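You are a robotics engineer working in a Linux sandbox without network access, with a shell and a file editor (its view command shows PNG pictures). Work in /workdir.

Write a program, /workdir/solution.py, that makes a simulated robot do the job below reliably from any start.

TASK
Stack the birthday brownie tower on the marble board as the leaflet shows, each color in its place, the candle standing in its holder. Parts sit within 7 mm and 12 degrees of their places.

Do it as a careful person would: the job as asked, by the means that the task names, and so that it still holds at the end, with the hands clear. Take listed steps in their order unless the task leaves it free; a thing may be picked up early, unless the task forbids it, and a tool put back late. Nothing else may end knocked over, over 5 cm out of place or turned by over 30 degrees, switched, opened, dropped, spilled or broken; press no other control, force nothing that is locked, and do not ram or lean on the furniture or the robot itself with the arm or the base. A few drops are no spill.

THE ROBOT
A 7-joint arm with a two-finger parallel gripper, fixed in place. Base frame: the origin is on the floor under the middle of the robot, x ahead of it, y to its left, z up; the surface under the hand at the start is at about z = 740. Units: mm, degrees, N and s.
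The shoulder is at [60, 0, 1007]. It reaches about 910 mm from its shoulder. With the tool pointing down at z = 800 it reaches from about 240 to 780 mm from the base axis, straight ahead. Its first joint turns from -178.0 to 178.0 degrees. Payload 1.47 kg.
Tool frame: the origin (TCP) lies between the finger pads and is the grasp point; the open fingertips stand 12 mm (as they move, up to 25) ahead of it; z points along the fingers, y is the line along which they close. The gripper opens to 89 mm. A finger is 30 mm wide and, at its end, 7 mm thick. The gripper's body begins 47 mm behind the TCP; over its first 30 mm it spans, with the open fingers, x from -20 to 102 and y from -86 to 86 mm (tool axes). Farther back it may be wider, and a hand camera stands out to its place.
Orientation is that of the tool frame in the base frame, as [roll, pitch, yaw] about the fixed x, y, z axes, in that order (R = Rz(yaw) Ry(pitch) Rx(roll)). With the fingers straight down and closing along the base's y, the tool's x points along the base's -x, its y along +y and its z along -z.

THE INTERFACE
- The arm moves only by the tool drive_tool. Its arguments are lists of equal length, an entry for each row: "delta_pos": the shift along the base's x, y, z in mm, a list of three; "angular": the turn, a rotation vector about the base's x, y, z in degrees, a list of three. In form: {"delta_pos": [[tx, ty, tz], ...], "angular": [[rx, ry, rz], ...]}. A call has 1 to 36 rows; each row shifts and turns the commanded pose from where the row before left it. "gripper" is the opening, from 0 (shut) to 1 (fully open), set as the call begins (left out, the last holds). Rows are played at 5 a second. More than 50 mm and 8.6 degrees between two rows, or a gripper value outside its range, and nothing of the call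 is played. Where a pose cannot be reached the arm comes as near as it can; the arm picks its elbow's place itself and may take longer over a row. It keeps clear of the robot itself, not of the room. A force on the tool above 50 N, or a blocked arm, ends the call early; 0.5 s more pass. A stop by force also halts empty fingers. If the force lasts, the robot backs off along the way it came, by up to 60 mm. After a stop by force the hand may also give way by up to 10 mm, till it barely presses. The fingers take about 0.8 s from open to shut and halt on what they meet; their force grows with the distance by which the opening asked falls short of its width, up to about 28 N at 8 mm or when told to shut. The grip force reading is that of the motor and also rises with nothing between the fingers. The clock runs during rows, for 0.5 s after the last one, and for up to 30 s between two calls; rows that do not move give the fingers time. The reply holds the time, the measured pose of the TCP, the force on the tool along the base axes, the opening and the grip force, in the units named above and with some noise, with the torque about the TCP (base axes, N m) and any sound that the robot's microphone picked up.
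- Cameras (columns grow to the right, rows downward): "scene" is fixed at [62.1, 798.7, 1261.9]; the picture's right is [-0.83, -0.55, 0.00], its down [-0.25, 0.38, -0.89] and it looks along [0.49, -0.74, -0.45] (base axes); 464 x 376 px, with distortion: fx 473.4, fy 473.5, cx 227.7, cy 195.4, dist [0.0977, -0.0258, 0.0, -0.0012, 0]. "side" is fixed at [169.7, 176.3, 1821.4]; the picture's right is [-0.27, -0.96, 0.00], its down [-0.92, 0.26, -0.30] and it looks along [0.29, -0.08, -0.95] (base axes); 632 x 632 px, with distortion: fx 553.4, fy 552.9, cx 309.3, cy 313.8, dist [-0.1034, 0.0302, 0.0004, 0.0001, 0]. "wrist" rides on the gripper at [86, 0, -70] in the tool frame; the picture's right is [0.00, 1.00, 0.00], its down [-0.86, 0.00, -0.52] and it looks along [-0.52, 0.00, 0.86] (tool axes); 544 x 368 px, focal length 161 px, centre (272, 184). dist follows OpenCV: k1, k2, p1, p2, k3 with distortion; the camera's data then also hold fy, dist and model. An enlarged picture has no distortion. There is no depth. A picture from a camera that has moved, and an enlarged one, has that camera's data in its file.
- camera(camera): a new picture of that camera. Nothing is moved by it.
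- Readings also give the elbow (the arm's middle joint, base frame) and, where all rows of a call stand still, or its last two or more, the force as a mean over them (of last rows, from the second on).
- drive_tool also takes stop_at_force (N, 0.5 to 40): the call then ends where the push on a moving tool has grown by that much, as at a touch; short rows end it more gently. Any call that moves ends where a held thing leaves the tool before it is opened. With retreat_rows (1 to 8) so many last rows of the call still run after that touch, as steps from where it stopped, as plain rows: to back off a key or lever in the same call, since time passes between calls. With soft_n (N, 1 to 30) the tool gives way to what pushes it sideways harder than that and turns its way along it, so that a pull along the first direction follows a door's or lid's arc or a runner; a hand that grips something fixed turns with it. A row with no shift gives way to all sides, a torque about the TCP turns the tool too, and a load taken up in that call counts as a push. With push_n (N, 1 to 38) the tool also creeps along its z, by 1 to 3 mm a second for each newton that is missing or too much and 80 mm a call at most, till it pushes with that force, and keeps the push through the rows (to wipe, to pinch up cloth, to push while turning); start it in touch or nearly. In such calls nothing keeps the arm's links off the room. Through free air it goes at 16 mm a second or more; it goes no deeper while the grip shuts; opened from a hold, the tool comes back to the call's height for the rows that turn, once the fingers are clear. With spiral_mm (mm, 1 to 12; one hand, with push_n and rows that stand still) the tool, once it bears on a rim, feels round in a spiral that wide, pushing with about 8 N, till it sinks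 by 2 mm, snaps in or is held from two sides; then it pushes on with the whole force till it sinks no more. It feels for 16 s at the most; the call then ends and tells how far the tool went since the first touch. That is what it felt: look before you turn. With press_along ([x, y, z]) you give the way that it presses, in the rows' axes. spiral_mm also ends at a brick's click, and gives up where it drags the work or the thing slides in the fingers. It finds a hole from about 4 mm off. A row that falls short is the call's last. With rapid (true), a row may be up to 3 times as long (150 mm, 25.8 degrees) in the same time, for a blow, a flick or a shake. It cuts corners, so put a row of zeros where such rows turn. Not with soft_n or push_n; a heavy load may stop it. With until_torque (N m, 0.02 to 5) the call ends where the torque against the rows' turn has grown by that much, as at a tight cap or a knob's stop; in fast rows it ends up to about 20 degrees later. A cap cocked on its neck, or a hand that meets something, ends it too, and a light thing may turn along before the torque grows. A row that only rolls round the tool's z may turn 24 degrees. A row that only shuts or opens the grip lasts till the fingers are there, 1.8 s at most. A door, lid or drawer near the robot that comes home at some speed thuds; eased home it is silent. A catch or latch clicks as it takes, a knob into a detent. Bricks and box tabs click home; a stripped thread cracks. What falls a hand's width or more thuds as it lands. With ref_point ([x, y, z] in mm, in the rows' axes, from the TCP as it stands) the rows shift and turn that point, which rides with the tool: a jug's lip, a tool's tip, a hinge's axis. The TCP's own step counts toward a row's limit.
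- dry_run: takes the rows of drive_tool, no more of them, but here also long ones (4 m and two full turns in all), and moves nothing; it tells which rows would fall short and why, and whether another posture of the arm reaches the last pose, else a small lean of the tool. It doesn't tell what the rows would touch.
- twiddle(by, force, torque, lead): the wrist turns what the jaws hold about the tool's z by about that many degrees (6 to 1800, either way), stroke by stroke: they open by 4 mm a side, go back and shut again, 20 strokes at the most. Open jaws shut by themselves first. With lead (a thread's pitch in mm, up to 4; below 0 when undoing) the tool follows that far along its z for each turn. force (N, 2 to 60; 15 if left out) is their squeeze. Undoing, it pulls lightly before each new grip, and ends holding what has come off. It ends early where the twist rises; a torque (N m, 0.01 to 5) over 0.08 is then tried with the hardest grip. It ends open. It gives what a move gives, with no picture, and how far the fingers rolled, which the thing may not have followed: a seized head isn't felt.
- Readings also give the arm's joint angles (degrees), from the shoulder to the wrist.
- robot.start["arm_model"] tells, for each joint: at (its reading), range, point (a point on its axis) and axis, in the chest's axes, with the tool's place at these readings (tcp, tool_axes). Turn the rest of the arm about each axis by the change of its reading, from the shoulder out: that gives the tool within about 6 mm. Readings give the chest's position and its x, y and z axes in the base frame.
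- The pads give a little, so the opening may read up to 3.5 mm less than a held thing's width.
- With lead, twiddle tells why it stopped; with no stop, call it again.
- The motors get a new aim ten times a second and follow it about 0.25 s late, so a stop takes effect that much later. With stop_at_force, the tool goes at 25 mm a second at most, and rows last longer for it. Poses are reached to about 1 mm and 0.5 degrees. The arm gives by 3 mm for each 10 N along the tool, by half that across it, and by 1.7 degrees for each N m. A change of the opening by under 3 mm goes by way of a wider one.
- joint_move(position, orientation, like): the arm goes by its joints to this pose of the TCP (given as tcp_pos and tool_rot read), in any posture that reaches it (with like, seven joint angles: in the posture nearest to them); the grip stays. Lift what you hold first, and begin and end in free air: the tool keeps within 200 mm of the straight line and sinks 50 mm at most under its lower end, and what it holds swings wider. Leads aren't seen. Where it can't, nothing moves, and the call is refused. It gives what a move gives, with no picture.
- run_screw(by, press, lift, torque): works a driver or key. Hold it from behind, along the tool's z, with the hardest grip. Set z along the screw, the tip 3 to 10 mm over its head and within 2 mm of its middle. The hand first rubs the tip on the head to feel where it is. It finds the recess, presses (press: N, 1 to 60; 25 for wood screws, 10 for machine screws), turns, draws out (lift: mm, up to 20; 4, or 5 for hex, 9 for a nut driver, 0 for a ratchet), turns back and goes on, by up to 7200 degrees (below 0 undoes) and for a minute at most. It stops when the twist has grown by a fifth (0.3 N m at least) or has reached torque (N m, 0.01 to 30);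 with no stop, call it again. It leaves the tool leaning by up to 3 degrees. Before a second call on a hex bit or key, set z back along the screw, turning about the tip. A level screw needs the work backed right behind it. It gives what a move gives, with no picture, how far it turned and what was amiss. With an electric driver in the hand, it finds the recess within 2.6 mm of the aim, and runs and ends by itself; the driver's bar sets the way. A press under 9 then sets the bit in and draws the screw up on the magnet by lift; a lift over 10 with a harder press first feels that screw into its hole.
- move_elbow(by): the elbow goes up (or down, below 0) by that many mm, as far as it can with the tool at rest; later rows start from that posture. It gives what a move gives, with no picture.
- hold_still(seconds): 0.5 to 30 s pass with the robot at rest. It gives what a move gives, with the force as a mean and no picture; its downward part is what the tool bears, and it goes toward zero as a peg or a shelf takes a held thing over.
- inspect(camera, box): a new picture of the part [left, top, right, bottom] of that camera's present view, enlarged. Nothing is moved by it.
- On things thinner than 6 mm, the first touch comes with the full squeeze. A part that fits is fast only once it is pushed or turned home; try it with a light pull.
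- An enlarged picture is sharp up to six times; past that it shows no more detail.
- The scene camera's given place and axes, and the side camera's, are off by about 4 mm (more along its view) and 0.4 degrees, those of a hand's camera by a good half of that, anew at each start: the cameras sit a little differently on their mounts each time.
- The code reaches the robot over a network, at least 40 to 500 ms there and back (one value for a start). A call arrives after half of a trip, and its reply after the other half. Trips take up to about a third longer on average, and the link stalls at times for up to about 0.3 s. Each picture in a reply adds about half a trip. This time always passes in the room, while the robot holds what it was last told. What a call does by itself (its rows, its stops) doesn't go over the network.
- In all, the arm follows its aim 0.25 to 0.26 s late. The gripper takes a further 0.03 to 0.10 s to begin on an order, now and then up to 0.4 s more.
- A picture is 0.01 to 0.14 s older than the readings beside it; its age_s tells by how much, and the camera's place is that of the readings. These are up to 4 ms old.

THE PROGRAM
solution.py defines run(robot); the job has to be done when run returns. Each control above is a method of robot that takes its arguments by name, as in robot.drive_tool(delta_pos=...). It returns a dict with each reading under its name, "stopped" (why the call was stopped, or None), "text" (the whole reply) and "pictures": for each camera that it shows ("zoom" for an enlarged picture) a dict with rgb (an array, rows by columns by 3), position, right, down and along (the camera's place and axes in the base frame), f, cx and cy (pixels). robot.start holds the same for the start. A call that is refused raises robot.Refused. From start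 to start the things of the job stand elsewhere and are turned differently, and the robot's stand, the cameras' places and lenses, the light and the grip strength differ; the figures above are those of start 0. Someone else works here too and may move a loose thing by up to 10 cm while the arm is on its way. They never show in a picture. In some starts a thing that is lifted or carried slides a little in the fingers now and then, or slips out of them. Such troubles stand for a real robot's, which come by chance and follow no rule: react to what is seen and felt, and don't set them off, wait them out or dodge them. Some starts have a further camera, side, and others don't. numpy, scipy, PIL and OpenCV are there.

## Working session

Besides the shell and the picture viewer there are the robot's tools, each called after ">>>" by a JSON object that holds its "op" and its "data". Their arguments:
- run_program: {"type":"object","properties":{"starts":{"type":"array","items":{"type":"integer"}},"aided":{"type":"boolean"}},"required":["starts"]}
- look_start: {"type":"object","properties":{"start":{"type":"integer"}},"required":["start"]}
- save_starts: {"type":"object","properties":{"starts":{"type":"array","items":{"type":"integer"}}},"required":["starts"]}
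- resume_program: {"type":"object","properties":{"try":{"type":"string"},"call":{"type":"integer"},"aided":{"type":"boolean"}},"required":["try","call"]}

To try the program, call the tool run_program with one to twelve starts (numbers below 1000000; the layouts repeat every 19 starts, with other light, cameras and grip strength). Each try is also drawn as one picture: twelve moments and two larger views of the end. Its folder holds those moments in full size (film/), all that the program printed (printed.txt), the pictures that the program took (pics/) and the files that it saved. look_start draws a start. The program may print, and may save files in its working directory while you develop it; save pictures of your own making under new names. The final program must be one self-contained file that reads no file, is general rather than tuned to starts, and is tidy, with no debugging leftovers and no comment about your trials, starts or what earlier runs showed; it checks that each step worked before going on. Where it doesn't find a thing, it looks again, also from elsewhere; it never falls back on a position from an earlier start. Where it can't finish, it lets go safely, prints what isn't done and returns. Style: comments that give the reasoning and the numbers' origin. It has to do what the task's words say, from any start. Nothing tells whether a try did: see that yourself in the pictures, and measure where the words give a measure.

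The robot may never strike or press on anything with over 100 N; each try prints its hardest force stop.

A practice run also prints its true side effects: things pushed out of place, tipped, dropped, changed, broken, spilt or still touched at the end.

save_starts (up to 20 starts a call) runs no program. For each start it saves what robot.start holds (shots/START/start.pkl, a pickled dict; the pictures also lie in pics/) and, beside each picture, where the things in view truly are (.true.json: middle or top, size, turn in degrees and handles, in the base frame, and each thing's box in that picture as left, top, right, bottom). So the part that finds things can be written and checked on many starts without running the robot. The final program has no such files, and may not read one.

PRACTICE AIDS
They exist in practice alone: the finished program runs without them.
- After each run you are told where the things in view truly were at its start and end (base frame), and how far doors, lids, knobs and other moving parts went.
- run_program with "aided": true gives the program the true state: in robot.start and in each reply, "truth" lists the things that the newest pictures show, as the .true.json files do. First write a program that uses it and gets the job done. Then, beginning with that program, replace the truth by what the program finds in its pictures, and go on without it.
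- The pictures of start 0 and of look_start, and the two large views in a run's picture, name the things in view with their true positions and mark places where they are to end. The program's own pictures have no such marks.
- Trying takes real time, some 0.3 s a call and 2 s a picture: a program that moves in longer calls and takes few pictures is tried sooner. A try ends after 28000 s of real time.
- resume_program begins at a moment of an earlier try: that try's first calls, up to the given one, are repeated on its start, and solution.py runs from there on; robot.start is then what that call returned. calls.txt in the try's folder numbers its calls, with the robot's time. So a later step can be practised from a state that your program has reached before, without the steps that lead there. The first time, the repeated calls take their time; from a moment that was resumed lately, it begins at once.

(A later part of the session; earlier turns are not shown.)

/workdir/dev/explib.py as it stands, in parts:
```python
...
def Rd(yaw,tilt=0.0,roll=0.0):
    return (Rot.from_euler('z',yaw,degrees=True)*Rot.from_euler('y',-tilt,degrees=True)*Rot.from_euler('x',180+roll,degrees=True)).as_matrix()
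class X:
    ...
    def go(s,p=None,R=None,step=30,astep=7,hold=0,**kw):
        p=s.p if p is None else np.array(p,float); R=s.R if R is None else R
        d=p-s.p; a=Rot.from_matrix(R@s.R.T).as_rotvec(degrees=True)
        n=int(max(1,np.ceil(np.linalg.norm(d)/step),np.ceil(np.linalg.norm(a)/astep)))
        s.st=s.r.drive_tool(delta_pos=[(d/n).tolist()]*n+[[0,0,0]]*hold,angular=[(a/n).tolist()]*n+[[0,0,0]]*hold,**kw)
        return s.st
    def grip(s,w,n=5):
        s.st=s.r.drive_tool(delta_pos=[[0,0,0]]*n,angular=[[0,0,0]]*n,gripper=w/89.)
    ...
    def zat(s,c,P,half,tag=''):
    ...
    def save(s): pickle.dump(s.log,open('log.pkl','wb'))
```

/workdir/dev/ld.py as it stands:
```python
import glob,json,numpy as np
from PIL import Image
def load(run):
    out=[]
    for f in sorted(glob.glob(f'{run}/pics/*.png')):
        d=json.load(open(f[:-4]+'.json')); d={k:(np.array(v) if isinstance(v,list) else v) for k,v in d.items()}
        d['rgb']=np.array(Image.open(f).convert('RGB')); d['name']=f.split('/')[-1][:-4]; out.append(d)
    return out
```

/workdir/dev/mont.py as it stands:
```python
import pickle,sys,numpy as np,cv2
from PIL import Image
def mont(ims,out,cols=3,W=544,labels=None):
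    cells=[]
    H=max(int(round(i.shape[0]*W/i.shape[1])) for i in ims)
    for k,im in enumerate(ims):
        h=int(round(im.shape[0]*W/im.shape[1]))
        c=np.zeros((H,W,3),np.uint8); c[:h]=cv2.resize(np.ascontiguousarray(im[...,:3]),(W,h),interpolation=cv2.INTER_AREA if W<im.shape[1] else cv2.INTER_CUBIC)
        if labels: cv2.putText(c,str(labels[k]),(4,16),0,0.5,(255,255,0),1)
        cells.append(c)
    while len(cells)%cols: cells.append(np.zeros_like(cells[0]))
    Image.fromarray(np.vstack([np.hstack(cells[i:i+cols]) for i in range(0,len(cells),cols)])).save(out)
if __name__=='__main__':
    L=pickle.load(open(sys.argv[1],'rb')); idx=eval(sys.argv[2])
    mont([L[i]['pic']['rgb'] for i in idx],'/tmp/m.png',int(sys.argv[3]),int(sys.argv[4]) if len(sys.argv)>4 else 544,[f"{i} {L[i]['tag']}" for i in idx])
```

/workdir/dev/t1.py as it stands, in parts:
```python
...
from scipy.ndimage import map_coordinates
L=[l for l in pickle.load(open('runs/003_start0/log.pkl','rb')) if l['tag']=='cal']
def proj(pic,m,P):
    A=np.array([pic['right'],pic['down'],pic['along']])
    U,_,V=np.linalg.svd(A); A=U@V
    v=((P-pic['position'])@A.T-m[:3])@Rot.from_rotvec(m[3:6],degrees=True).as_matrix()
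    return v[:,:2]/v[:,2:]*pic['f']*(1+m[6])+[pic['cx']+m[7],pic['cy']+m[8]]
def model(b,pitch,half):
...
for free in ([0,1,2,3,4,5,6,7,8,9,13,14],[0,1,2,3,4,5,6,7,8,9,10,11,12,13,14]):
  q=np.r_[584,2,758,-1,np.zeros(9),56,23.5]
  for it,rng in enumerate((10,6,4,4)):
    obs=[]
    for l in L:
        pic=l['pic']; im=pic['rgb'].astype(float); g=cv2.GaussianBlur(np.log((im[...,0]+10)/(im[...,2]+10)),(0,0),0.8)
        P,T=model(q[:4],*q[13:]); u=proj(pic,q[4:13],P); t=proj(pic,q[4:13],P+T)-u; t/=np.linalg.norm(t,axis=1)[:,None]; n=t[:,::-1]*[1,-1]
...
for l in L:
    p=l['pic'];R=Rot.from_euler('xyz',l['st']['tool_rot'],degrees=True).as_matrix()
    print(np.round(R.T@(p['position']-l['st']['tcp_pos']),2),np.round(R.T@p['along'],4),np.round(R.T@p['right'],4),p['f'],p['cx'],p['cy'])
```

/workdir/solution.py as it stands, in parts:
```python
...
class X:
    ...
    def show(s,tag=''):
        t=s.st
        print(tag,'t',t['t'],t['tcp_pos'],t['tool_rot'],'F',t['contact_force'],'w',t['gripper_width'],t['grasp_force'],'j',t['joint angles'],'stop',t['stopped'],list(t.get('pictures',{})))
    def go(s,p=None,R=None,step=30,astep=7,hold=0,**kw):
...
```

>>> {"op": "run_program", "data": {"starts": [6], "aided": true}}

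```text
start 6: the program ran to its end; ended at 100 s after 104 calls; force stops 0; side effects: none; picture: runs/005_start6/film.png
truly, at the start (base frame, mm): marble board middle [582.0, 0.0, 749.0], turned -100.0 degrees; fudge brownie middle [553.0, 292.0, 758.0], turned -69.0 degrees; blondie middle [592.0, -335.0, 758.0], turned -76.0 degrees; blondie middle [497.0, 426.0, 758.0], turned -66.0 degrees; blondie middle [501.0, -283.0, 758.0], turned -78.0 degrees; blondie middle [652.0, 254.0, 758.0], turned -71.0 degrees; fudge brownie middle [557.0, -193.0, 758.0], turned -73.0 degrees; fudge brownie middle [595.0, 389.0, 758.0], turned -65.0 degrees; fudge brownie middle [518.0, -353.0, 758.0], turned -76.0 degrees; fudge brownie middle [525.0, 359.0, 758.0], turned -64.0 degrees; red velvet square middle [536.0, -424.0, 758.0], turned -76.0 degrees; fudge brownie middle [624.0, 321.0, 758.0], turned -62.0 degrees; fudge brownie middle [575.0, -264.0, 758.0], turned -79.0 degrees; red velvet square middle [483.0, -212.0, 758.0], turned -75.0 degrees; iced square middle [582.0, 225.0, 758.0], turned -67.0 degrees; candle holder middle [707.0, -209.0, 762.0], turned -80.0 degrees
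truly, at the end (base frame, mm): marble board middle [582.0, 0.0, 749.0], turned -100.0 degrees; fudge brownie middle [553.0, 292.0, 758.0], turned -69.0 degrees; blondie middle [592.0, -335.0, 758.0], turned -76.0 degrees; blondie middle [497.0, 426.0, 758.0], turned -66.0 degrees; blondie middle [501.0, -283.0, 758.0], turned -78.0 degrees; blondie middle [652.0, 254.0, 758.0], turned -71.0 degrees; fudge brownie middle [557.0, -193.0, 758.0], turned -73.0 degrees; fudge brownie middle [595.0, 389.0, 758.0], turned -65.0 degrees; fudge brownie middle [518.0, -353.0, 758.0], turned -76.0 degrees; fudge brownie middle [525.0, 359.0, 758.0], turned -64.0 degrees; red velvet square middle [536.0, -424.0, 758.0], turned -76.0 degrees; fudge brownie middle [624.0, 321.0, 758.0], turned -62.0 degrees; fudge brownie middle [575.0, -264.0, 758.0], turned -79.0 degrees; red velvet square middle [483.0, -212.0, 758.0], turned -75.0 degrees; iced square middle [582.0, 225.0, 758.0], turned -67.0 degrees; candle holder middle [707.0, -209.0, 762.0], turned -80.0 degrees
740 [True, True, True, True, True, True]
770 [True, True, True, True, True, True]
800 [False, True, True, True, True, True]
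830 [False, False, True, True, True, True]
860 [False, False, True, True, True, True]
890 [False, False, False, True, True, True]
920 [False, False, False, False, False, True]
every row is in reach
 t 60.5 [651.7, -232.9, 872.1] [179.9, -19.8, 0.3] F [0.3, 0.0, -0.4] w 88.7 0.1 j [-27.7, 26.3, 5.2, 104.4, 10.4, 31.6, -31.7] stop None []
 t 64.2 [691.8, -233.9, 871.6] [-179.7, -20.1, 0.1] F [0.2, -0.6, 0.0] w 88.7 0.1 j [-25.9, 33.0, 4.7, 94.0, 9.3, 34.9, -29.3] stop None []
 t 70.1 [711.4, -213.9, 871.8] [179.9, -0.1, -90.1] F [0.8, -0.1, 0.0] w 88.7 0.1 j [-9.1, 51.9, -17.2, 57.1, 14.0, 72.8, 66.0] stop None []
 t 73.8 [710.8, -262.6, 851.9] [179.9, -0.1, -90.1] F [-0.2, 0.4, 0.5] w 88.7 0.1 j [-14.5, 58.5, -16.7, 48.6, 14.6, 74.6, 62.7] stop None []
 t 79.0 [711.2, -235.9, 851.6] [179.9, -0.1, -45.0] F [-0.7, 0.2, -0.5] w 88.7 0.2 j [-15.0, 54.3, -9.6, 55.1, 8.1, 71.2, 21.8] stop None []
 t 88.4 [521.0, 226.2, 817.1] [-180.0, -0.1, -0.1] F [0.0, 0.4, 0.5] w 88.7 0.1 j [16.2, 20.2, 10.4, 117.6, -5.4, 42.5, 30.0] stop None []
 t 93.4 [583.1, 224.2, 818.5] [-179.9, 0.3, 0.0] F [0.6, -0.3, -0.8] w 88.7 0.0 j [13.4, 29.5, 11.0, 102.9, -6.9, 48.5, 27.7] stop None []
 t 99.3 [582.7, 224.9, 817.7] [179.9, 0.1, 60.1] F [-0.3, 0.4, 0.2] w 88.7 0.0 j [5.8, 30.5, 20.0, 103.2, -13.5, 48.6, -28.0] stop None []
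```

```bash
cd /workdir; python3 dev/mont.py runs/005_start6/log.pkl "[9,10,11,12,13,14,15,17,18,19,20,21]" 3; python3 - <<'E'
import re,sys
sys.path.insert(0,'dev')
s=open('dev/t1.py').read()
s=s.replace("003_start0","005_start6").replace("584,2,758,-1","582,0,758,-10")
s=s.replace("[pic['cx']+m[7],pic['cy']+m[8]]","[pic['cx']+m[7]-.5,pic['cy']+m[8]-.5]").split("for l in L:\n    p=l")[0]
exec(s)
A=pickle.load(open('runs/005_start6/log.pkl','rb'))
Rt=np.array([Rot.from_euler('xyz',l['st']['tool_rot'],degrees=True).as_matrix() for l in A]); pt=np.array([l['st']['tcp_pos'] for l in A])
Rc=np.array([np.array([l['pic'][k] for k in('right','down','along')]).T for l in A]); pc=np.array([l['pic']['position'] for l in A])
M0=np.array([[0,1,0],[-.8558,0,-.5173],[-.5173,0,.8558]]).T
def res(z,mode):
    G=Rot.from_rotvec(z[:3],degrees=True).as_matrix(); M=Rot.from_rotvec(z[3:6],degrees=True).as_matrix()@M0
    p=(pt+Rt@z[6:9])+z[9:12]
    if mode: p=(p-[580,0,900])@G.T+[580,0,900]
    return np.c_[p-pc,Rot.from_matrix(G@Rt@M@Rc.transpose(0,2,1)).as_rotvec(degrees=True)]
for mode in (0,1):
    r=least_squares(lambda z:res(z,mode).ravel(),np.r_[np.zeros(6),86,0,-70,0,0,0]); print(np.round(r.x,3),res(r.x,mode).std(0).round(3))
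E
```

```text
[ 5.82840e+02 -7.06000e-01  7.57177e+02 -1.01740e+01 -4.12000e-01
  7.37000e-01 -8.39000e-01 -1.55000e-01 -1.55000e-01  4.73000e-01
  0.00000e+00  0.00000e+00  0.00000e+00  5.68500e+01  2.34410e+01]
[(191, 0.141), (215, 0.076), (179, 0.132), (216, 0.152), (146, 0.091), (193, 0.046), (216, 0.096), (93, 0.345), (98, 0.031)]
[ 5.82846e+02 -7.11000e-01  7.57178e+02 -1.01780e+01 -4.21000e-01
  1.12100e+00 -1.10400e+00 -1.72000e-01 -1.62000e-01  4.76000e-01
  3.00000e-03 -3.90000e-02  7.08000e-01  5.67480e+01  2.34000e+01]
[(192, 0.129), (215, 0.085), (179, 0.147), (216, 0.144), (148, 0.06), (193, 0.052), (216, 0.09), (94, 0.357), (99, 0.043)]
[ 4.7000e-02  2.9000e-02  6.4000e-02 -4.0000e-03  4.0000e-03 -2.2000e-02
  8.5637e+01  3.9000e-02 -7.0138e+01  8.4700e-01 -4.8700e-01 -9.5900e-01] [0.191 0.122 0.144 0.023 0.032 0.027]
[ 7.0000e-03  3.6000e-02 -8.0000e-03  2.7000e-02 -3.0000e-03 -8.8000e-02
  8.5629e+01  2.0000e-02 -7.0151e+01  8.3600e-01 -4.8300e-01 -9.0600e-01] [0.181 0.121 0.143 0.025 0.04  0.027]
```

View /tmp/m.png

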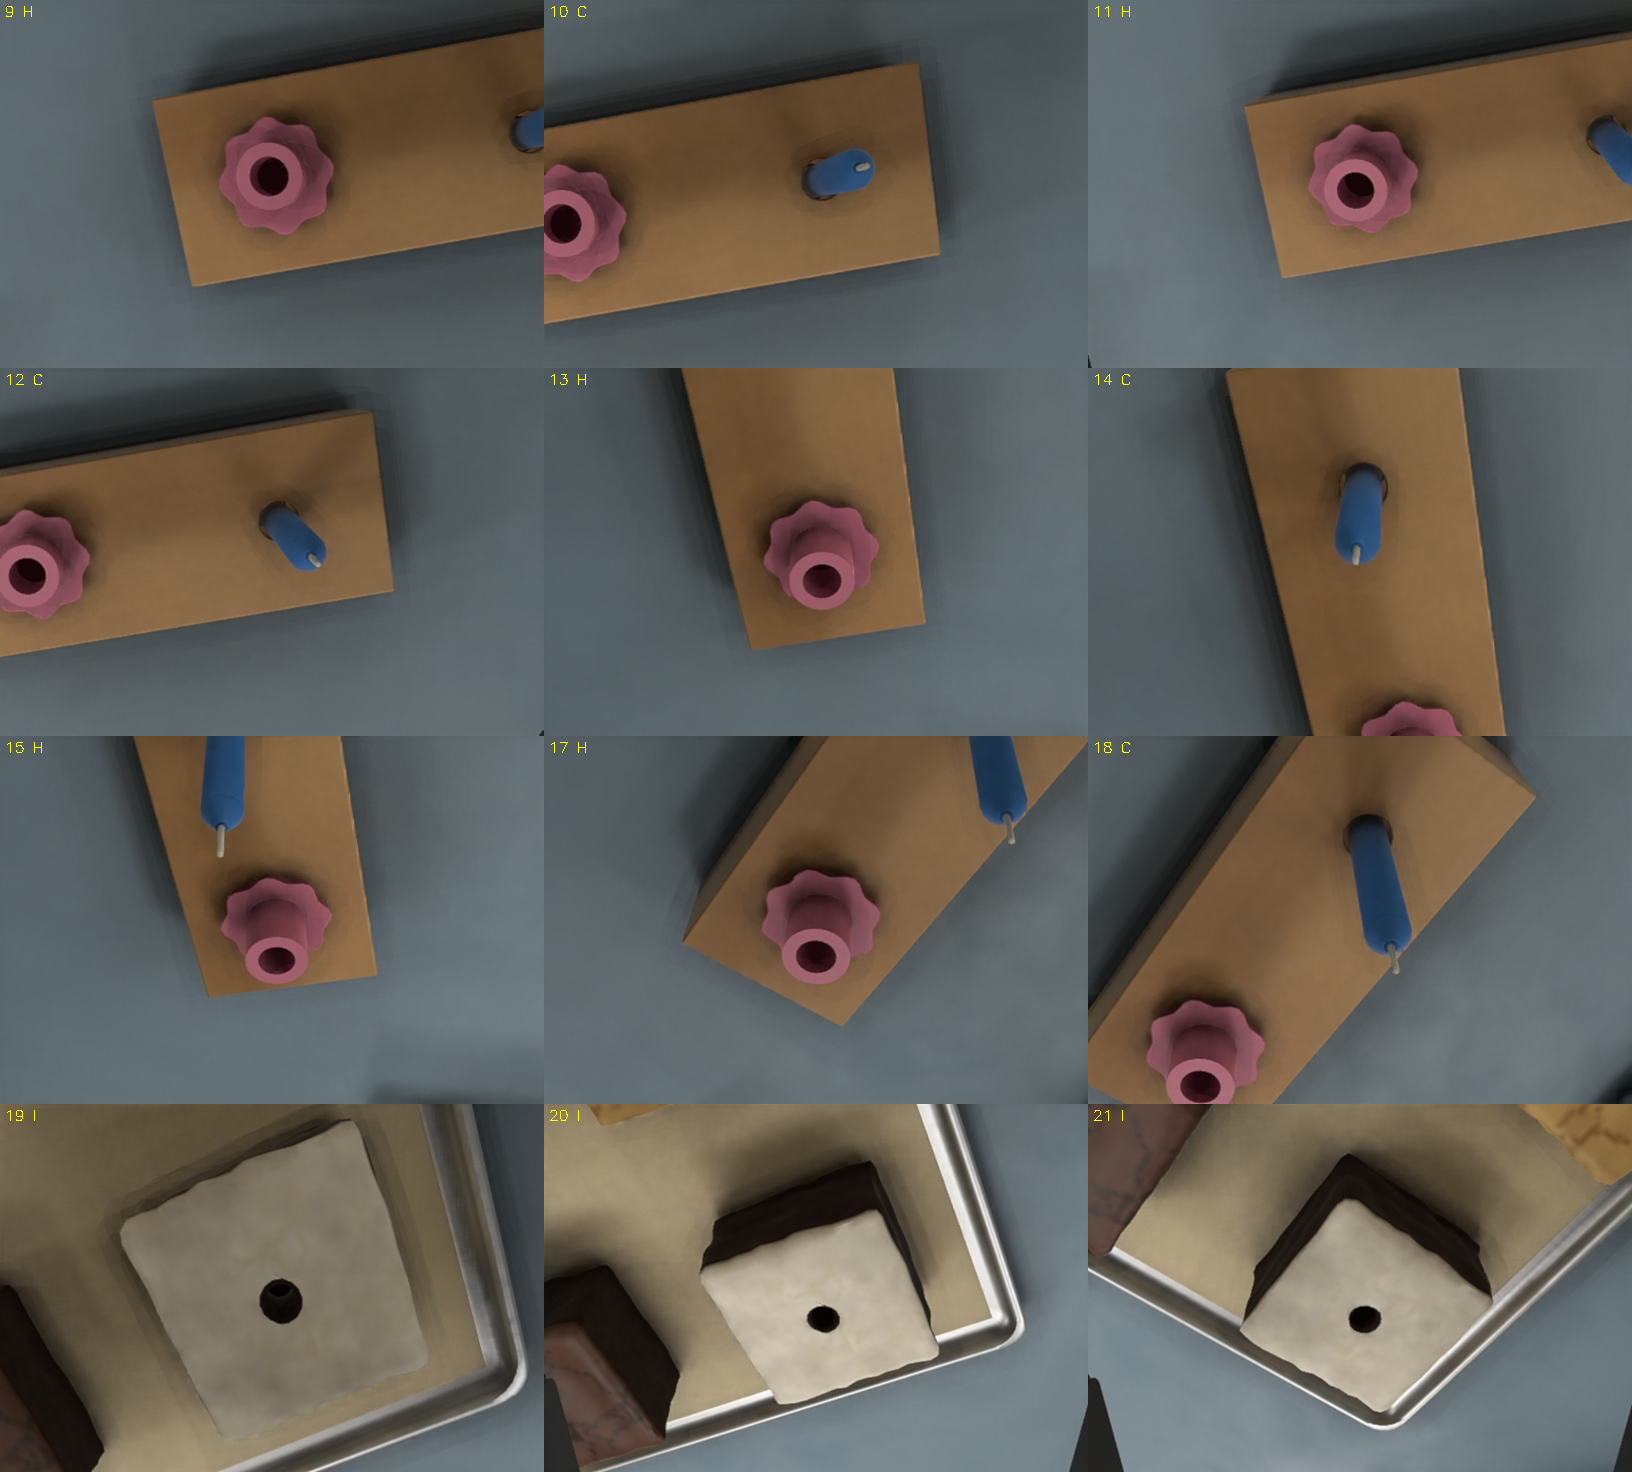

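```bash
cd /workdir; cat > dev/e4.py <<'E'
def run(robot):
    x=X(robot)
    x.st=robot.joint_move(position=[480,0,980],orientation=[180,0,0],like=[0,-10,0,90,0,90,0])
    def hold(t=.5): x.st=robot.hold_still(seconds=t)
    def sh(tag): print(tag,x.st['t'],x.st['tcp_pos'],x.st['tool_rot'],x.st['contact_force'],x.st['gripper_width'],x.st['grasp_force'],str(x.st['stopped'])[:30])
    T={t['name']:t for t in robot.start['truth']}
    # board near edge at x=587-105=482, top 758
    x.go([440,0,830],Rd(90),gripper=42/89)
    for depth in (3,5,7,9,12,15):
        x.go([440,0,758+24-depth],Rd(90),hold=2); x.go([458,0,758+24-depth],Rd(90),step=1,stop_at_force=2); sh(f'depth {depth}')
    x.go([440,0,860],Rd(90))
    def truth(name,near):
        r=robot.camera(camera='wrist'); L=[t for t in r['truth'] if t['name']==name]
        return min(L,key=lambda t:np.linalg.norm(np.array(t['centre'][:2])-near[:2])) if L else None
    t=min([t for t in robot.start['truth'] if t['name']=='blondie'],key=lambda t:abs(t['centre'][1])); c=np.array(t['centre']); yaw=t['yaw']+90
    x.go([c[0],c[1],860],Rd(yaw),gripper=60/89); print(truth('blondie',c))
    x.go([c[0],c[1],772+24-14],Rd(yaw),hold=2); sh('down')
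    for w in (46,42,38,34):
        x.grip(w); sh(f'grip {w}')
    x.grip(38); sh('38'); x.zat('wrist',x.p+[0,0,-15],62,'held')
    x.go(x.p+[0,0,50]); sh('up'); print(x.st['text']); print(truth('blondie',c)); x.zat('wrist',x.p+[0,0,-15],62,'held')
    x.go([587,-4,840],Rd(0)); sh('over');print(truth('blondie',x.p)); x.zat('wrist',x.p+[0,0,-15],62,'held'); x.zat('scene',x.p+[0,0,-15],31,'held')
    x.go([587,-4,801],Rd(0)); x.go([587,-4,790],Rd(0),step=1,stop_at_force=3); sh('touch'); print(x.st['text']); x.zat('wrist',x.p+[0,0,-15],62,'held')
    x.grip(47); sh('open'); x.go([587,-4,860],Rd(0)); print(truth('blondie',x.p))
    H=np.array(T['candle holder']['centre']); a=np.radians(T['candle holder']['yaw']); C=H+50*np.array([np.cos(a),np.sin(a),0])
    x.go([600,-150,900],Rd(0)); x.go(C+[-70,0,120],Rd(0,20)); hold()
    r=robot.inspect(camera='wrist',box=[200,80,340,200]); print([t for t in r['truth'] if 'cand' in t['name'] or 'stand' in t['name']])
    x.save()
E
cat dev/explib.py dev/e4.py > solution.py
```

```text
(no output)
```

>>> {"op": "run_program", "data": {"starts": [1], "aided": true}}

```text
start 1: the program ran to its end; ended at 64 s after 41 calls; force stops 0; side effects: none; picture: runs/006_start1/film.png
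truly, at the start (base frame, mm): marble board middle [587.0, -4.0, 749.0], turned -90.0 degrees; fudge brownie middle [502.0, 280.0, 758.0], turned -90.0 degrees; blondie middle [614.0, -373.0, 758.0], turned -96.0 degrees; blondie middle [498.0, 426.0, 758.0], turned -87.0 degrees; blondie middle [547.0, -292.0, 758.0], turned -99.0 degrees; blondie middle [579.0, 209.0, 758.0], turned -92.0 degrees; fudge brownie middle [631.0, -228.0, 758.0], turned -94.0 degrees; fudge brownie middle [576.0, 355.0, 758.0], turned -87.0 degrees; fudge brownie middle [539.0, -365.0, 758.0], turned -96.0 degrees; fudge brownie middle [500.0, 353.0, 758.0], turned -85.0 degrees; red velvet square middle [530.0, -437.0, 758.0], turned -96.0 degrees; fudge brownie middle [578.0, 282.0, 758.0], turned -84.0 degrees; fudge brownie middle [622.0, -301.0, 758.0], turned -100.0 degrees; red velvet square middle [555.0, -220.0, 758.0], turned -96.0 degrees; iced square middle [503.0, 207.0, 758.0], turned -89.0 degrees; candle holder middle [802.0, -156.0, 762.0], turned -64.0 degrees
truly, at the end (base frame, mm): marble board middle [587.0, -4.0, 749.0], turned -90.0 degrees; fudge brownie middle [502.0, 280.0, 758.0], turned -90.0 degrees; blondie middle [614.0, -373.0, 758.0], turned -96.0 degrees; blondie middle [498.0, 426.0, 758.0], turned -87.0 degrees; blondie middle [547.0, -292.0, 758.0], turned -99.0 degrees; blondie middle [588.0, -4.0, 772.0], turned -90.0 degrees; fudge brownie middle [631.0, -228.0, 758.0], turned -94.0 degrees; fudge brownie middle [576.0, 355.0, 758.0], turned -87.0 degrees; fudge brownie middle [539.0, -365.0, 758.0], turned -96.0 degrees; fudge brownie middle [500.0, 353.0, 758.0], turned -85.0 degrees; red velvet square middle [530.0, -437.0, 758.0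], turned -96.0 degrees; fudge brownie middle [578.0, 282.0, 758.0], turned -84.0 degrees; fudge brownie middle [622.0, -301.0, 758.0], turned -100.0 degrees; red velvet square middle [555.0, -220.0, 758.0], turned -96.0 degrees; iced square middle [503.0, 207.0, 758.0], turned -89.0 degrees; candle holder middle [802.0, -156.0, 762.0], turned -64.0 degrees
758.0], 'size': [42.0, 42.0, 28.0], 'yaw': -92.0, 'tilt': 0, 'foot_top_z': [744.0, 772.0]}
down 40.0 [579.1, 209.4, 781.8] [-179.8, -0.2, -1.9] [0.2, -0.3, 0.1] 59.7 0.0 None
grip 46 42.0 [579.1, 209.4, 781.9] [-179.8, -0.2, -1.9] [0.0, 0.0, 0.3] 45.5 0.2 None
grip 42 43.5 [579.2, 209.4, 781.9] [-179.8, -0.2, -1.9] [0.1, 0.6, -0.2] 42.3 0.4 None
grip 38 45.1 [579.2, 209.4, 782.0] [-179.8, -0.2, -1.9] [-0.1, -1.0, -0.1] 42.3 9.3 None
grip 34 46.9 [579.2, 209.4, 782.0] [-179.8, -0.2, -1.9] [0.9, -0.6, -0.2] 42.3 21.0 None
38 48.5 [579.1, 209.4, 782.0] [-179.8, -0.2, -1.9] [-0.2, 0.0, -0.3] 42.3 9.4 None
up 49.5 [579.4, 209.6, 831.8] [-179.8, -0.2, -1.9] [-0.3, 0.4, -0.8] 42.3 9.1 None
t: 49.5
tcp_pos: [579.4, 209.6, 831.8]
tool_rot: [-179.8, -0.2, -1.9]
contact_force: [-0.3, 0.4, -0.8]
wrist_torque: [-0.02, 0.03, -0.02]
gripper_width: 42.3
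grasp_force: 9.1
joint angles: [22.5, 26.0, -0.7, 105.6, 0.5, 48.2, 23.5]
elbow: [217.9, 65.2, 1247.8]
joints allow a turn about the tool's z of: [190.0, -230.0]
chest position: [-0.1, -0.0, 1007.0]
chest axes: [[1.0, 0.0, 0.0], [0.0, 1.0, 0.0], [0.0, 0.0, 1.0]]
{'name': 'blondie', 'centre': [580.0, 210.0, 808.0], 'size': [42.0, 42.0, 28.0], 'yaw': -92.0, 'tilt': 0, 'foot_top_z': [794.0, 822.0]}
over 51.9 [587.7, -3.6, 839.9] [179.9, 0.0, 0.2] [0.3, 0.3, -1.0] 42.3 9.1 None
{'name': 'blondie', 'centre': [588.0, -4.0, 816.0], 'size': [42.0, 42.0, 28.0], 'yaw': -90.0, 'tilt': 0, 'foot_top_z': [802.0, 830.0]}
touch 55.7 [587.7, -4.5, 795.7] [-179.8, -0.1, 0.2] [-0.6, 0.7, 0.3] 42.3 9.4 stopped in row 10: the force o
t: 55.7
tcp_pos: [587.7, -4.5, 795.7]
tool_rot: [-179.8, -0.1, 0.2]
contact_force: [-0.6, 0.7, 0.3]
wrist_torque: [0.03, -0.03, -0.01]
gripper_width: 42.3
grasp_force: 9.4
joint angles: [4.5, 24.6, -5.3, 114.8, 3.7, 40.6, -3.3]
elbow: [229.2, 7.4, 1251.1]
joints allow a turn about the tool's z of: [210.0, -210.0]
chest position: [-0.1, -0.0, 1007.0]
chest axes: [[1.0, 0.0, 0.0], [0.0, 1.0, 0.0], [0.0, 0.0, 1.0]]
stopped in row 10: the force on the tool changed by as much as was asked; the commanded pose now lies on the row's line, as far along as the tool got
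open 57.6 [587.4, -4.7, 795.7] [180.0, 0.1, 0.1] [-0.9, 0.1, -0.5] 46.2 0.1 None
{'name': 'blondie', 'centre': [588.0, -4.0, 772.0], 'size': [42.0, 42.0, 28.0], 'yaw': -90.0, 'tilt': 0, 'foot_top_z': [758.0, 786.0]}
[{'name': 'candle holder', 'centre': [802.0, -156.0, 762.0], 'size': [22.0, 22.0, 30.0], 'yaw': -64.0, 'tilt': 0, 'foot_top_z': [747.0, 777.0]}]
```

```bash
cd /workdir; grep depth runs/006_start1/printed.txt; python3 dev/mont.py runs/006_start1/log.pkl "[0,1,2,3,4]" 3
```

```text
depth 3 12.2 [454.9, 1.1, 777.5] [179.8, 0.0, 89.9] [-0.7, 0.7, 0.4] 41.4 0.1 stopped in row 18: the force o
depth 5 17.4 [454.3, -0.2, 777.9] [-179.7, 0.0, 89.9] [-1.0, 0.2, 0.9] 41.4 0.1 stopped in row 17: the force o
depth 7 22.3 [453.9, 0.7, 774.4] [-179.8, 0.0, 89.9] [-1.5, 0.2, 0.4] 41.4 0.0 stopped in row 16: the force o
depth 9 26.2 [447.6, -0.4, 773.7] [179.9, 0.4, 89.9] [-1.6, -0.5, -0.3] 41.4 0.0 stopped in row 11: the force o
depth 12 29.8 [447.6, -0.2, 769.9] [179.9, -0.3, 90.0] [-1.0, -0.4, -0.5] 41.4 0.0 stopped in row 9: the force on
depth 15 33.5 [447.7, -0.8, 766.6] [-179.8, 0.2, 90.0] [-0.8, 0.0, 1.1] 41.4 0.1 stopped in row 10: the force o
```

View /tmp/m.png

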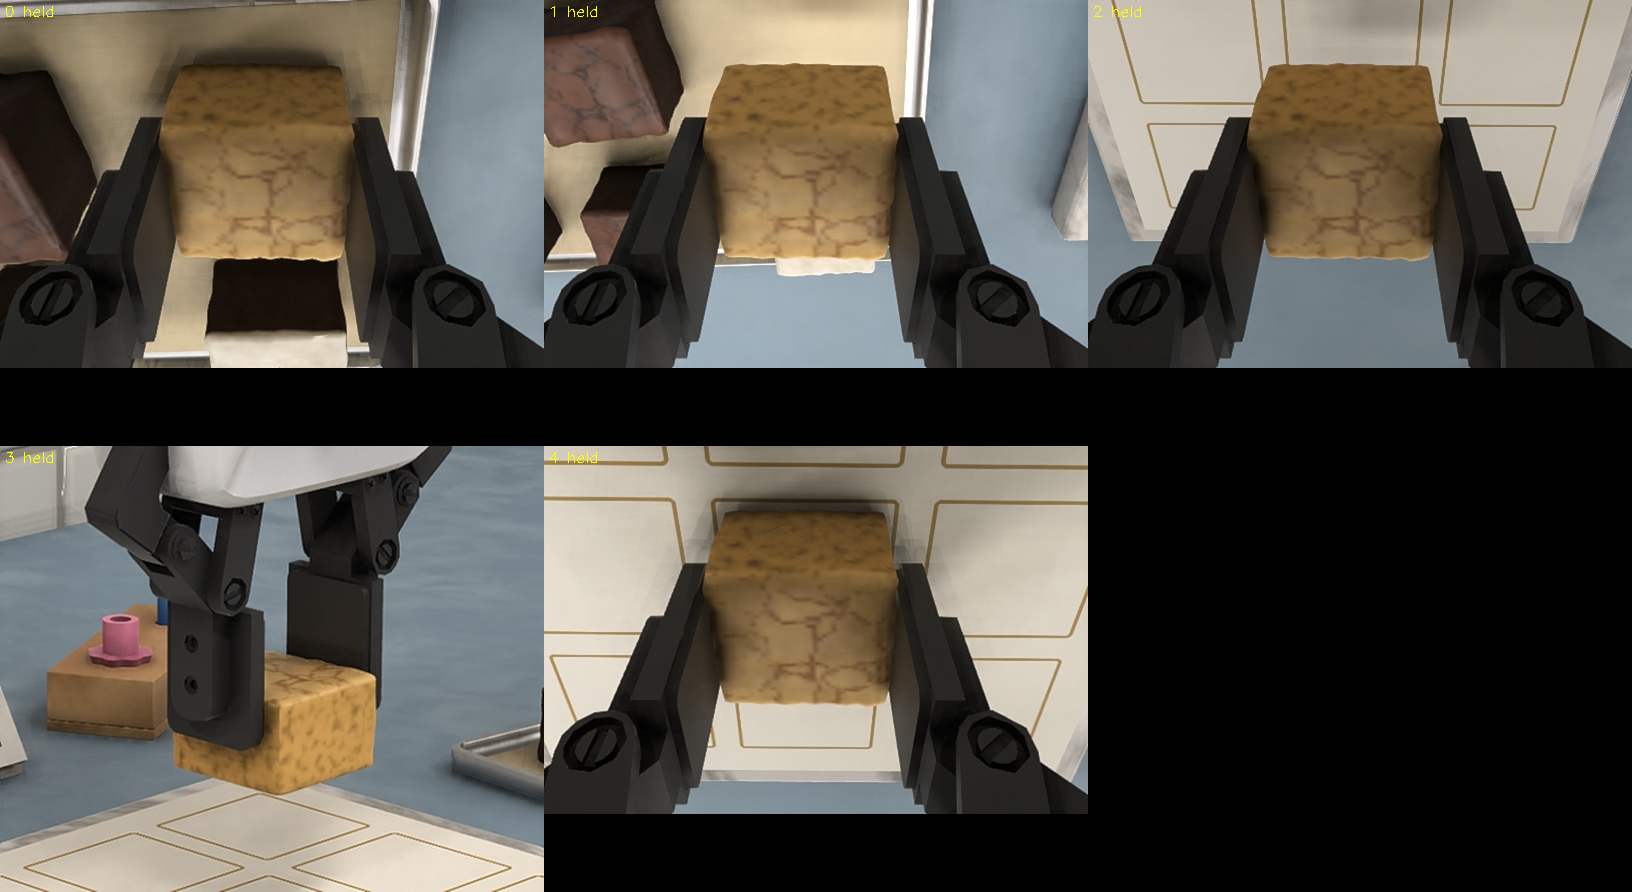

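```bash
cd /workdir; cat > dev/t2.py <<'E'
import sys; sys.path.insert(0,'dev')
import pickle,numpy as np,cv2
from ld import load
from scipy.spatial.transform import Rotation as Rot
from scipy.optimize import least_squares
P=load('runs/002_start0')[3:]
def pj(p,X):
    v=(X-p['position'])@np.array([p['right'],p['down'],p['along']]).T
    return v[...,:2]/v[...,2:]*p['f']+[p['cx'],p['cy']]
obs=[(P[1],(13,323),(-1,1)),(P[7],(1748-1264,17),(1,1)),(P[8],(1814-1264,1150-632),(1,0)),(P[3],(309,1802-1264),(-1,0))]
def corner(q,s,t):
    a=np.radians(q[2]); u=np.array([np.sin(a),-np.cos(a),0]); n=np.array([np.cos(a),np.sin(a),0]); l=np.radians(q[5])
    return np.array([q[0],q[1],741])+s*q[3]/2*u+t*q[4]*(n*np.sin(l)+np.array([0,0,np.cos(l)]))
r=least_squares(lambda q:np.concatenate([pj(p,corner(q,*st))-u for p,u,st in obs]),[720,130,0,400,300,30]); print(r.x.round(1),r.fun.round(1))
# holder and candle
A=pickle.load(open('runs/005_start6/log.pkl','rb'))
M0=np.array([[0,1,0],[-.8558,0,-.5173],[-.5173,0,.8558]]).T
m=np.array([-.412,.737,-.839,-.155,-.155,.473])
def pw(l,X):
    p=l['pic']; Ax=np.array([p['right'],p['down'],p['along']])
    v=((X+[.84,-.49,-.93]-p['position'])@Ax.T-m[:3])@Rot.from_rotvec(m[3:6],degrees=True).as_matrix()
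    return v[...,:2]/v[...,2:]*p['f']+[p['cx']-.5,p['cy']-.5]
def tri(o,x0):
    r=least_squares(lambda X:np.concatenate([pw(A[i],X)-u for i,u in o]),x0); return r.x.round(2),r.fun.round(1)
print('bore',tri([(9,(269.5,176)),(11,(267.5,190)),(13,(277.5,212.5)),(15,(276.5,224)),(17,(271.5,220.5))],[707,-209,777]))
print('wick tip',tri([(10,(322.5,166)),(12,(318,196)),(14,(268,193)),(15,(220.5,118)),(17,(467,104)),(18,(308,235))],[707,-259,800]))
print('wick base',tri([(10,(316,168.5)),(12,(311,189)),(14,(268,180)),(15,(222,91)),(17,(462,81)),(18,(303,211))],[707,-259,800]))
print('stand corner',tri([(9,(153,101)),(11,(157,105)),(15,(208,260)),(13,(206,281)),(17,(139,205))],[707,-209,760]))
print('stand corner',tri([(9,(193,286)),(11,(194,277)),(15,(376,238)),(13,(381,255)),(17,(299,290))],[707,-209,760]))
print('stand corner',tri([(10,(396,253)),(12,(393,222)),(18,(448,60))],[707,-259,760]))
print('hole',tri([(19,(281,196.5)),(20,(279,215)),(21,(277,215))],[582,225,772]))
def scale(i,X): return np.linalg.norm(pw(A[i],np.array(X)+[0,.5,0])-pw(A[i],np.array(X)-[0,.5,0]))
def runs(i,row,f):
    im=A[i]['pic']['rgb'].astype(float); k=np.nonzero(np.diff(f(im[row]).astype(int)))[0]; return k
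s=scale(9,[707,-209,777]); im=A[9]['pic']['rgb']; print(s,[int(v) for v in im[176,230:310,0]])
s=scale(19,[582,225,772]); im=A[19]['pic']['rgb']; print(s,(im[197,240:320,0]<70).sum()/s)
s=scale(15,[716,-260,805]); im=A[15]['pic']['rgb'].astype(int); print(s,[((im[r,:,2]>im[r,:,0]+25)&(abs(np.arange(544)-222)<40)).sum() for r in (10,30,50,65)])
E
python3 dev/t2.py
```

```text
[716.1 124.9  -1.5 421.5 301.6  30.1] [-1.   0.5 -0.8 -0.1  1.1  0.9  1.  -1.4]
bore (array([ 707.28, -208.83,  776.52]), array([-0.7, -0.2,  1.2, -0.8,  1. ,  1. ,  0.4,  0.6,  0.2, -1. ]))
wick tip (array([ 716.34, -261.99,  810.38]), array([ 0.2, -0.7,  0.4, -0.6,  1.4,  1.7,  0.8,  1.3,  0.7, -0.8,  0.1,
       -1.7]))
wick base (array([ 716.36, -262.04,  803.7 ]), array([-0.7, -1.1,  1.1, -1.2,  2.4,  1.5,  0.4,  1.5,  0.9, -1.3,  0.2,
       -1.2]))
stand corner (array([ 722.83, -183.14,  761.09]), array([-0.3, -1.1,  1.1,  0. ,  0.9,  0.2,  1.4,  0.6, -0.9, -0.6]))
stand corner (array([ 683.86, -189.79,  761.37]), array([-0.6,  0. ,  1.6, -0.1,  0.9,  0.7,  0.7,  0.4, -1.2, -1. ]))
stand corner (array([ 700.63, -287.62,  761.35]), array([-0.2,  0.6,  0.9, -0.2, -0.6,  0.1]))
hole (array([581.68, 224.77, 771.41]), array([-1.4,  0.7,  1.5, -0.1,  0.9, -0.2]))
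5.1065893271256 [129, 129, 127, 130, 128, 131, 149, 154, 154, 153, 153, 153, 153, 151, 151, 151, 153, 154, 151, 128, 86, 69, 68, 64, 59, 53, 48, 39, 24, 21, 20, 20, 19, 21, 21, 20, 20, 21, 19, 20, 21, 21, 21, 21, 21, 21, 21, 22, 20, 20, 23, 22, 22, 25, 30, 39, 41, 42, 83, 135, 142, 139, 139, 141, 143, 143, 142, 143, 145, 144, 145, 142, 124, 112, 107, 98, 92, 87, 83, 84]
5.881294750723989 7.141284662672244
5.248972834200837 [np.int64(38), np.int64(40), np.int64(42), np.int64(42)]
```

```bash
cd /workdir
cat > dev/base.py <<'E'
import numpy as np, pickle
from scipy.spatial.transform import Rotation
def attitude(yaw,tilt=0.0):
    return Rotation.from_euler('xyz',[180,-tilt,yaw],degrees=True).as_matrix()
def heading(a): return np.array([np.cos(np.radians(a)),np.sin(np.radians(a)),0.])
def wrap(a,p): return (a+p/2)%p-p/2
class Arm:
    def __init__(s,robot):
        s.robot=robot; s.state=robot.joint_move(position=[430,0,1020],orientation=[180,0,0],like=[0,-10,0,125,0,65,0])
        s.aim=np.array([430,0,1020,0,0.]); s.log=[]; s.truth=[]
    @property
    def p(s): return np.array(s.state['tcp_pos'])
    @property
    def R(s): return Rotation.from_euler('xyz',s.state['tool_rot'],degrees=True).as_matrix()
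    def move(s,*way,step=40,rest=2,grip=None,**kw):
        P=[s.aim]
        for w in way:
            w=np.array(w,float); d=w-P[-1]
            n=int(max(1,np.ceil(np.linalg.norm(d[:3])/step),np.ceil(np.linalg.norm(d[3:])/8)))
            P+=list(P[-1]+d*np.arange(1,n+1)[:,None]/n)
        P+=[P[-1]]*rest
        if grip is not None: kw['gripper']=grip/89
        for i in range(0,len(P)-1,36):
            Q=P[i:i+37]
            s.state=s.robot.drive_tool(delta_pos=[(b-a)[:3].tolist() for a,b in zip(Q,Q[1:])],angular=[Rotation.from_matrix(attitude(*b[3:])@attitude(*a[3:]).T).as_rotvec(degrees=True).tolist() for a,b in zip(Q,Q[1:])],**kw)
            s.aim=Q[-1].copy()
            if s.state['stopped']:
                s.aim[:3]=s.p; print('   STOP',s.state['t'],s.state['tcp_pos'],s.state['stopped'][:110]); break
        if 'sound' in s.state['text'] or 'heard' in s.state['text']: print('   TEXT',s.state['text'].split('chest axes')[1])
        return s.state['stopped']
    def grip(s,w): s.move(rest=1,grip=w)
    def look(s,c,P,half,tag):
        pic=s.robot.start['pictures'][c]
        if c=='wrist':
            q=s.R.T@(np.array(P)-s.p)-np.array([86,0,-70.]); v=np.array([q[1],q@[-.8558,0,-.5173],q@[-.5173,0,.8558]])
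        else:
            v=np.array([pic['right'],pic['down'],pic['along']])@(np.array(P)-pic['position'])
        u=v[:2]/v[2]*pic['f']+[pic['cx'],pic['cy']]
        h,w=pic['rgb'].shape[:2]; hx=half*w/h
        u=np.clip(u,[hx,half],[w-hx,h-half])
        r=s.robot.camera(camera=c) if half>=184 else s.robot.inspect(camera=c,box=[int(b) for b in (u[0]-hx,u[1]-half,u[0]+hx,u[1]+half)])
        s.truth=r['truth']
        s.log.append(dict(tag=tag,pic=list(r['pictures'].values())[0],truth=r['truth'],st={k:v for k,v in s.state.items() if k not in('pictures','truth')}))
    def find(s,name,near):
        L=[t for t in s.truth if t['name']==name]
        return min(L,key=lambda t:np.linalg.norm(np.array(t['centre'])-near)) if L else None
F,B,V,I='fudge brownie','blondie','red velvet square','iced square'
PLAN=[(F,0,0,0,90,14),(B,1,0,0,0,14),(B,-1,0,0,0,14),(B,0,1,0,90,14),(B,0,-1,0,90,14),(F,1,1,0,90,7),(F,1,-1,0,90,7),(F,-1,1,0,90,7),(F,-1,-1,0,90,7),
      (F,.5,.5,1,90,14),(V,.5,-.5,1,90,14),(F,-.5,-.5,1,0,14),(V,-.5,.5,1,90,7),(I,0,0,2,90,14)]
def run(robot):
    a=Arm(robot)
    try: job(a)
    finally: pickle.dump(a.log,open('log.pkl','wb'))
def job(a):
    a.move([520,0,1060,0,20]); a.look('wrist',[600,0,760],184,'survey'); free=[t for t in a.truth if t['name'] in(F,B,V,I)]; print(len(free))
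    board=a.find('marble board',[600,0,750]); holder=a.find('candle holder',[800,-150,760]); Bc=np.array(board['centre'])+[0,0,9]
    for y in (280,-280):
        a.move([520,y,1000,0,20]); a.look('wrist',[600,y,760],120,'survey')
    for yaw,d,h,tl in [(-90,-100,110,30),(-70,-30,110,0),(0,-30,110,0),(70,-30,110,0),(90,-100,110,30)]:
        a.move([*(Bc+d*heading(yaw)+[0,0,h]),yaw,tl]); a.look('wrist',Bc,115,'cal')
    for name,i,j,k,ax,depth in PLAN:
        c=[t for t in free if t['name']==name]
        if not c: print('none left',name); continue
        t=min(c,key=lambda t:abs(t['centre'][1])); free.remove(t); p=np.array(t['centre']); side=1 if p[1]>0 else -1
        top=758+28*(k+1)+(0 if (i,j,k)!=(0,0,0) else -14)
        safe=top+8+28+24-depth
        yaw=ax*side+wrap(t['yaw']-ax*side,90); a.move([*a.aim[:2],max(a.aim[2],safe),*a.aim[3:]],[*(p-40*heading(yaw))[:2],max(safe,845),yaw,0],grip=58)
        a.look('wrist',p,100,'hover'); t2=a.find(name,p); q=np.array(t2['centre'])
        if np.linalg.norm(q-p)>3: print('   MOVED',name,p,q,a.state['t'])
        p=q; yaw=yaw+wrap(t2['yaw']-yaw,90)
        a.move([*p[:2],p[2]+14+24+12,yaw,0],[*p[:2],p[2]+14+24-depth,yaw,0],step=20); a.grip(36); w=a.state['gripper_width']; g=a.state['grasp_force']
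        byaw=wrap(board['yaw'],90); goal=Bc+57*(i*heading(byaw)+j*heading(byaw+90))+[0,0,28*k+14]; pyaw=byaw+ax*side
        a.move([*p[:2],safe,yaw,0],[*goal[:2],safe,pyaw,0])
        a.look('wrist',a.p+[0,0,-24],90,'held'); t3=a.find(name,a.p-[0,0,24]); b2=a.find('marble board',Bc)
        if b2 and np.linalg.norm(np.array(b2['centre'])-board['centre'])>2:
            print('   BOARD MOVED',board,b2); board=b2; Bc=np.array(board['centre'])+[0,0,9]; byaw=wrap(board['yaw'],90); goal=Bc+57*(i*heading(byaw)+j*heading(byaw+90))+[0,0,28*k+14]; pyaw=byaw+ax*side
        rel=None if t3 is None else a.R.T@(t3['centre']-a.p)
        print(a.state['t'],name,(i,j,k),'w',w,g,'->',a.state['gripper_width'],a.state['grasp_force'],'rel',None if t3 is None else (np.round(rel-[0,0,38-depth],1).tolist(),t3['tilt']))
        if a.state['gripper_width']<39:
            print('   LOST',t3); a.look('wrist',a.p,184,'lost'); a.look('scene',a.p,184,'lost'); continue
        g=goal-a.R@rel
        a.move([*g[:2],safe,pyaw,0],[*g[:2],g[2]+4,pyaw,0],step=15,rest=0)
        a.robot.drive_tool(delta_pos=[[0,0,-2]]*4,angular=[[0,0,0]]*4,stop_at_force=2); a.state=a.robot.hold_still(seconds=.5); a.aim[2]=a.p[2]
        a.grip(48); a.move([*a.aim[:2],g[2]+depth+10,pyaw,0],[*(g-40*heading(pyaw))[:2],safe+10,pyaw,0]); a.look('wrist',goal,110,'placed'); t4=a.find(name,goal)
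        print('      err',np.round(t4['centre']-goal,1).tolist(),round(wrap(t4['yaw']-byaw,90)),t4['tilt'])
    # holder
    H=np.array(holder['centre']); tl=25; safe=900
    a.move([*a.aim[:2],safe,*a.aim[3:]],[H[0]-60,H[1]-20,safe,-20,tl],grip=30); a.look('wrist',H,60,'stand'); holder=a.find('candle holder',H); H=np.array(holder['centre'])
    C=H+54*heading(holder['yaw']); yaw=float(np.clip(holder['yaw']+90,-30,10))
    R=attitude(yaw,tl); low=25.3*np.cos(np.radians(tl))+15*np.sin(np.radians(tl))
    g=np.array([*H[:2],767])+[0,0,low]-12*heading(yaw)*0-R[:,2]*[1,1,0]*25.3-R[:,0]*[1,1,0]*(-9)
    a.move([*g[:2],g[2]+50,yaw,tl]); a.look('wrist',H,40,'H'); a.move([*g,yaw,tl],step=10); a.grip(0); print('holder w',a.state['gripper_width'],a.state['grasp_force'])
    rel=a.R.T@(H-a.p); a.look('wrist',H,31,'Hheld'); a.look('scene',H,31,'Hheld')
    a.move([*g[:2],g[2]+25,yaw,tl],step=8,rest=0); a.move([*g[:2],safe,yaw,tl],[*(goal+[0,0,14+15+4]-attitude(0,tl)@rel)[:2],safe,0,tl])
    a.look('wrist',a.p+a.R@rel,45,'Hheld'); t=a.find(I,goal); print(t,a.find('candle holder',H),a.p+a.R@rel)
    hole=np.array(t['centre'])+[0,0,14]; g=hole+[0,0,15+3]-attitude(0,tl)@rel
    a.move([*g,0,tl],step=10); a.look('wrist',hole+[0,0,10],31,'Hover'); a.look('scene',hole+[0,0,10],31,'Hover')
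    a.move([*(g-[0,0,20]),0,tl],step=2,rest=0,stop_at_force=5); print('holder at',a.p+a.R@rel,hole,a.state['contact_force'])
    a.grip(24); a.move([*(a.aim[:3]+[-30,0,45]),0,tl]); a.look('wrist',hole,31,'Hin'); print(a.find('candle holder',hole)); bore=np.array(a.find('candle holder',hole)['centre'])+[0,0,15]
    g=np.array([*C[:2],792])-R@[0,0,17]
    a.move([*a.aim[:2],930,0,tl],[*g[:2],930,yaw,tl],[*g[:2],g[2]+50,yaw,tl]); a.look('wrist',C+[0,0,25],40,'C'); a.move([*g,yaw,tl],step=10); a.grip(0); print('candle w',a.state['gripper_width'],a.state['grasp_force'])
    foot=np.array([*C[:2],745]); rel=a.R.T@(foot-a.p); a.look('wrist',foot+[0,0,35],45,'Cheld')
    a.move([*g[:2],g[2]+25,yaw,tl],step=8,rest=0); g2=bore+[0,0,6]-attitude(0,tl)@rel; a.move([*g[:2],g2[2]+15,yaw,tl],[*g2[:2],g2[2]+15,0,tl],[*g2,0,tl])
    a.look('wrist',bore+[0,0,30],50,'Cover'); a.look('wrist',bore,31,'Cover'); a.look('scene',bore+[0,0,20],31,'Cover'); print([t['name'] for t in a.truth])
    a.move([*(g2-[0,0,20]),0,tl],step=2,rest=0,stop_at_force=3); print('foot at',a.p+a.R@rel,bore,a.state['contact_force'])
    a.look('wrist',bore,31,'Ctouch'); a.look('scene',bore+[0,0,20],31,'Ctouch')
    a.state=a.robot.drive_tool(delta_pos=[[0,0,0]]*2,angular=[[0,0,0]]*2,push_n=8,spiral_mm=3,press_along=[0,0,-1]); print(a.state['text']); a.aim[:3]=a.p
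    a.look('scene',bore+[0,0,20],31,'Cspiral')
    a.grip(20); a.move([*(a.aim[:3]+[0,0,50]),0,tl],step=10); a.look('scene',bore,40,'end')
E
cp dev/base.py solution.py
```

```text
(no output)
```

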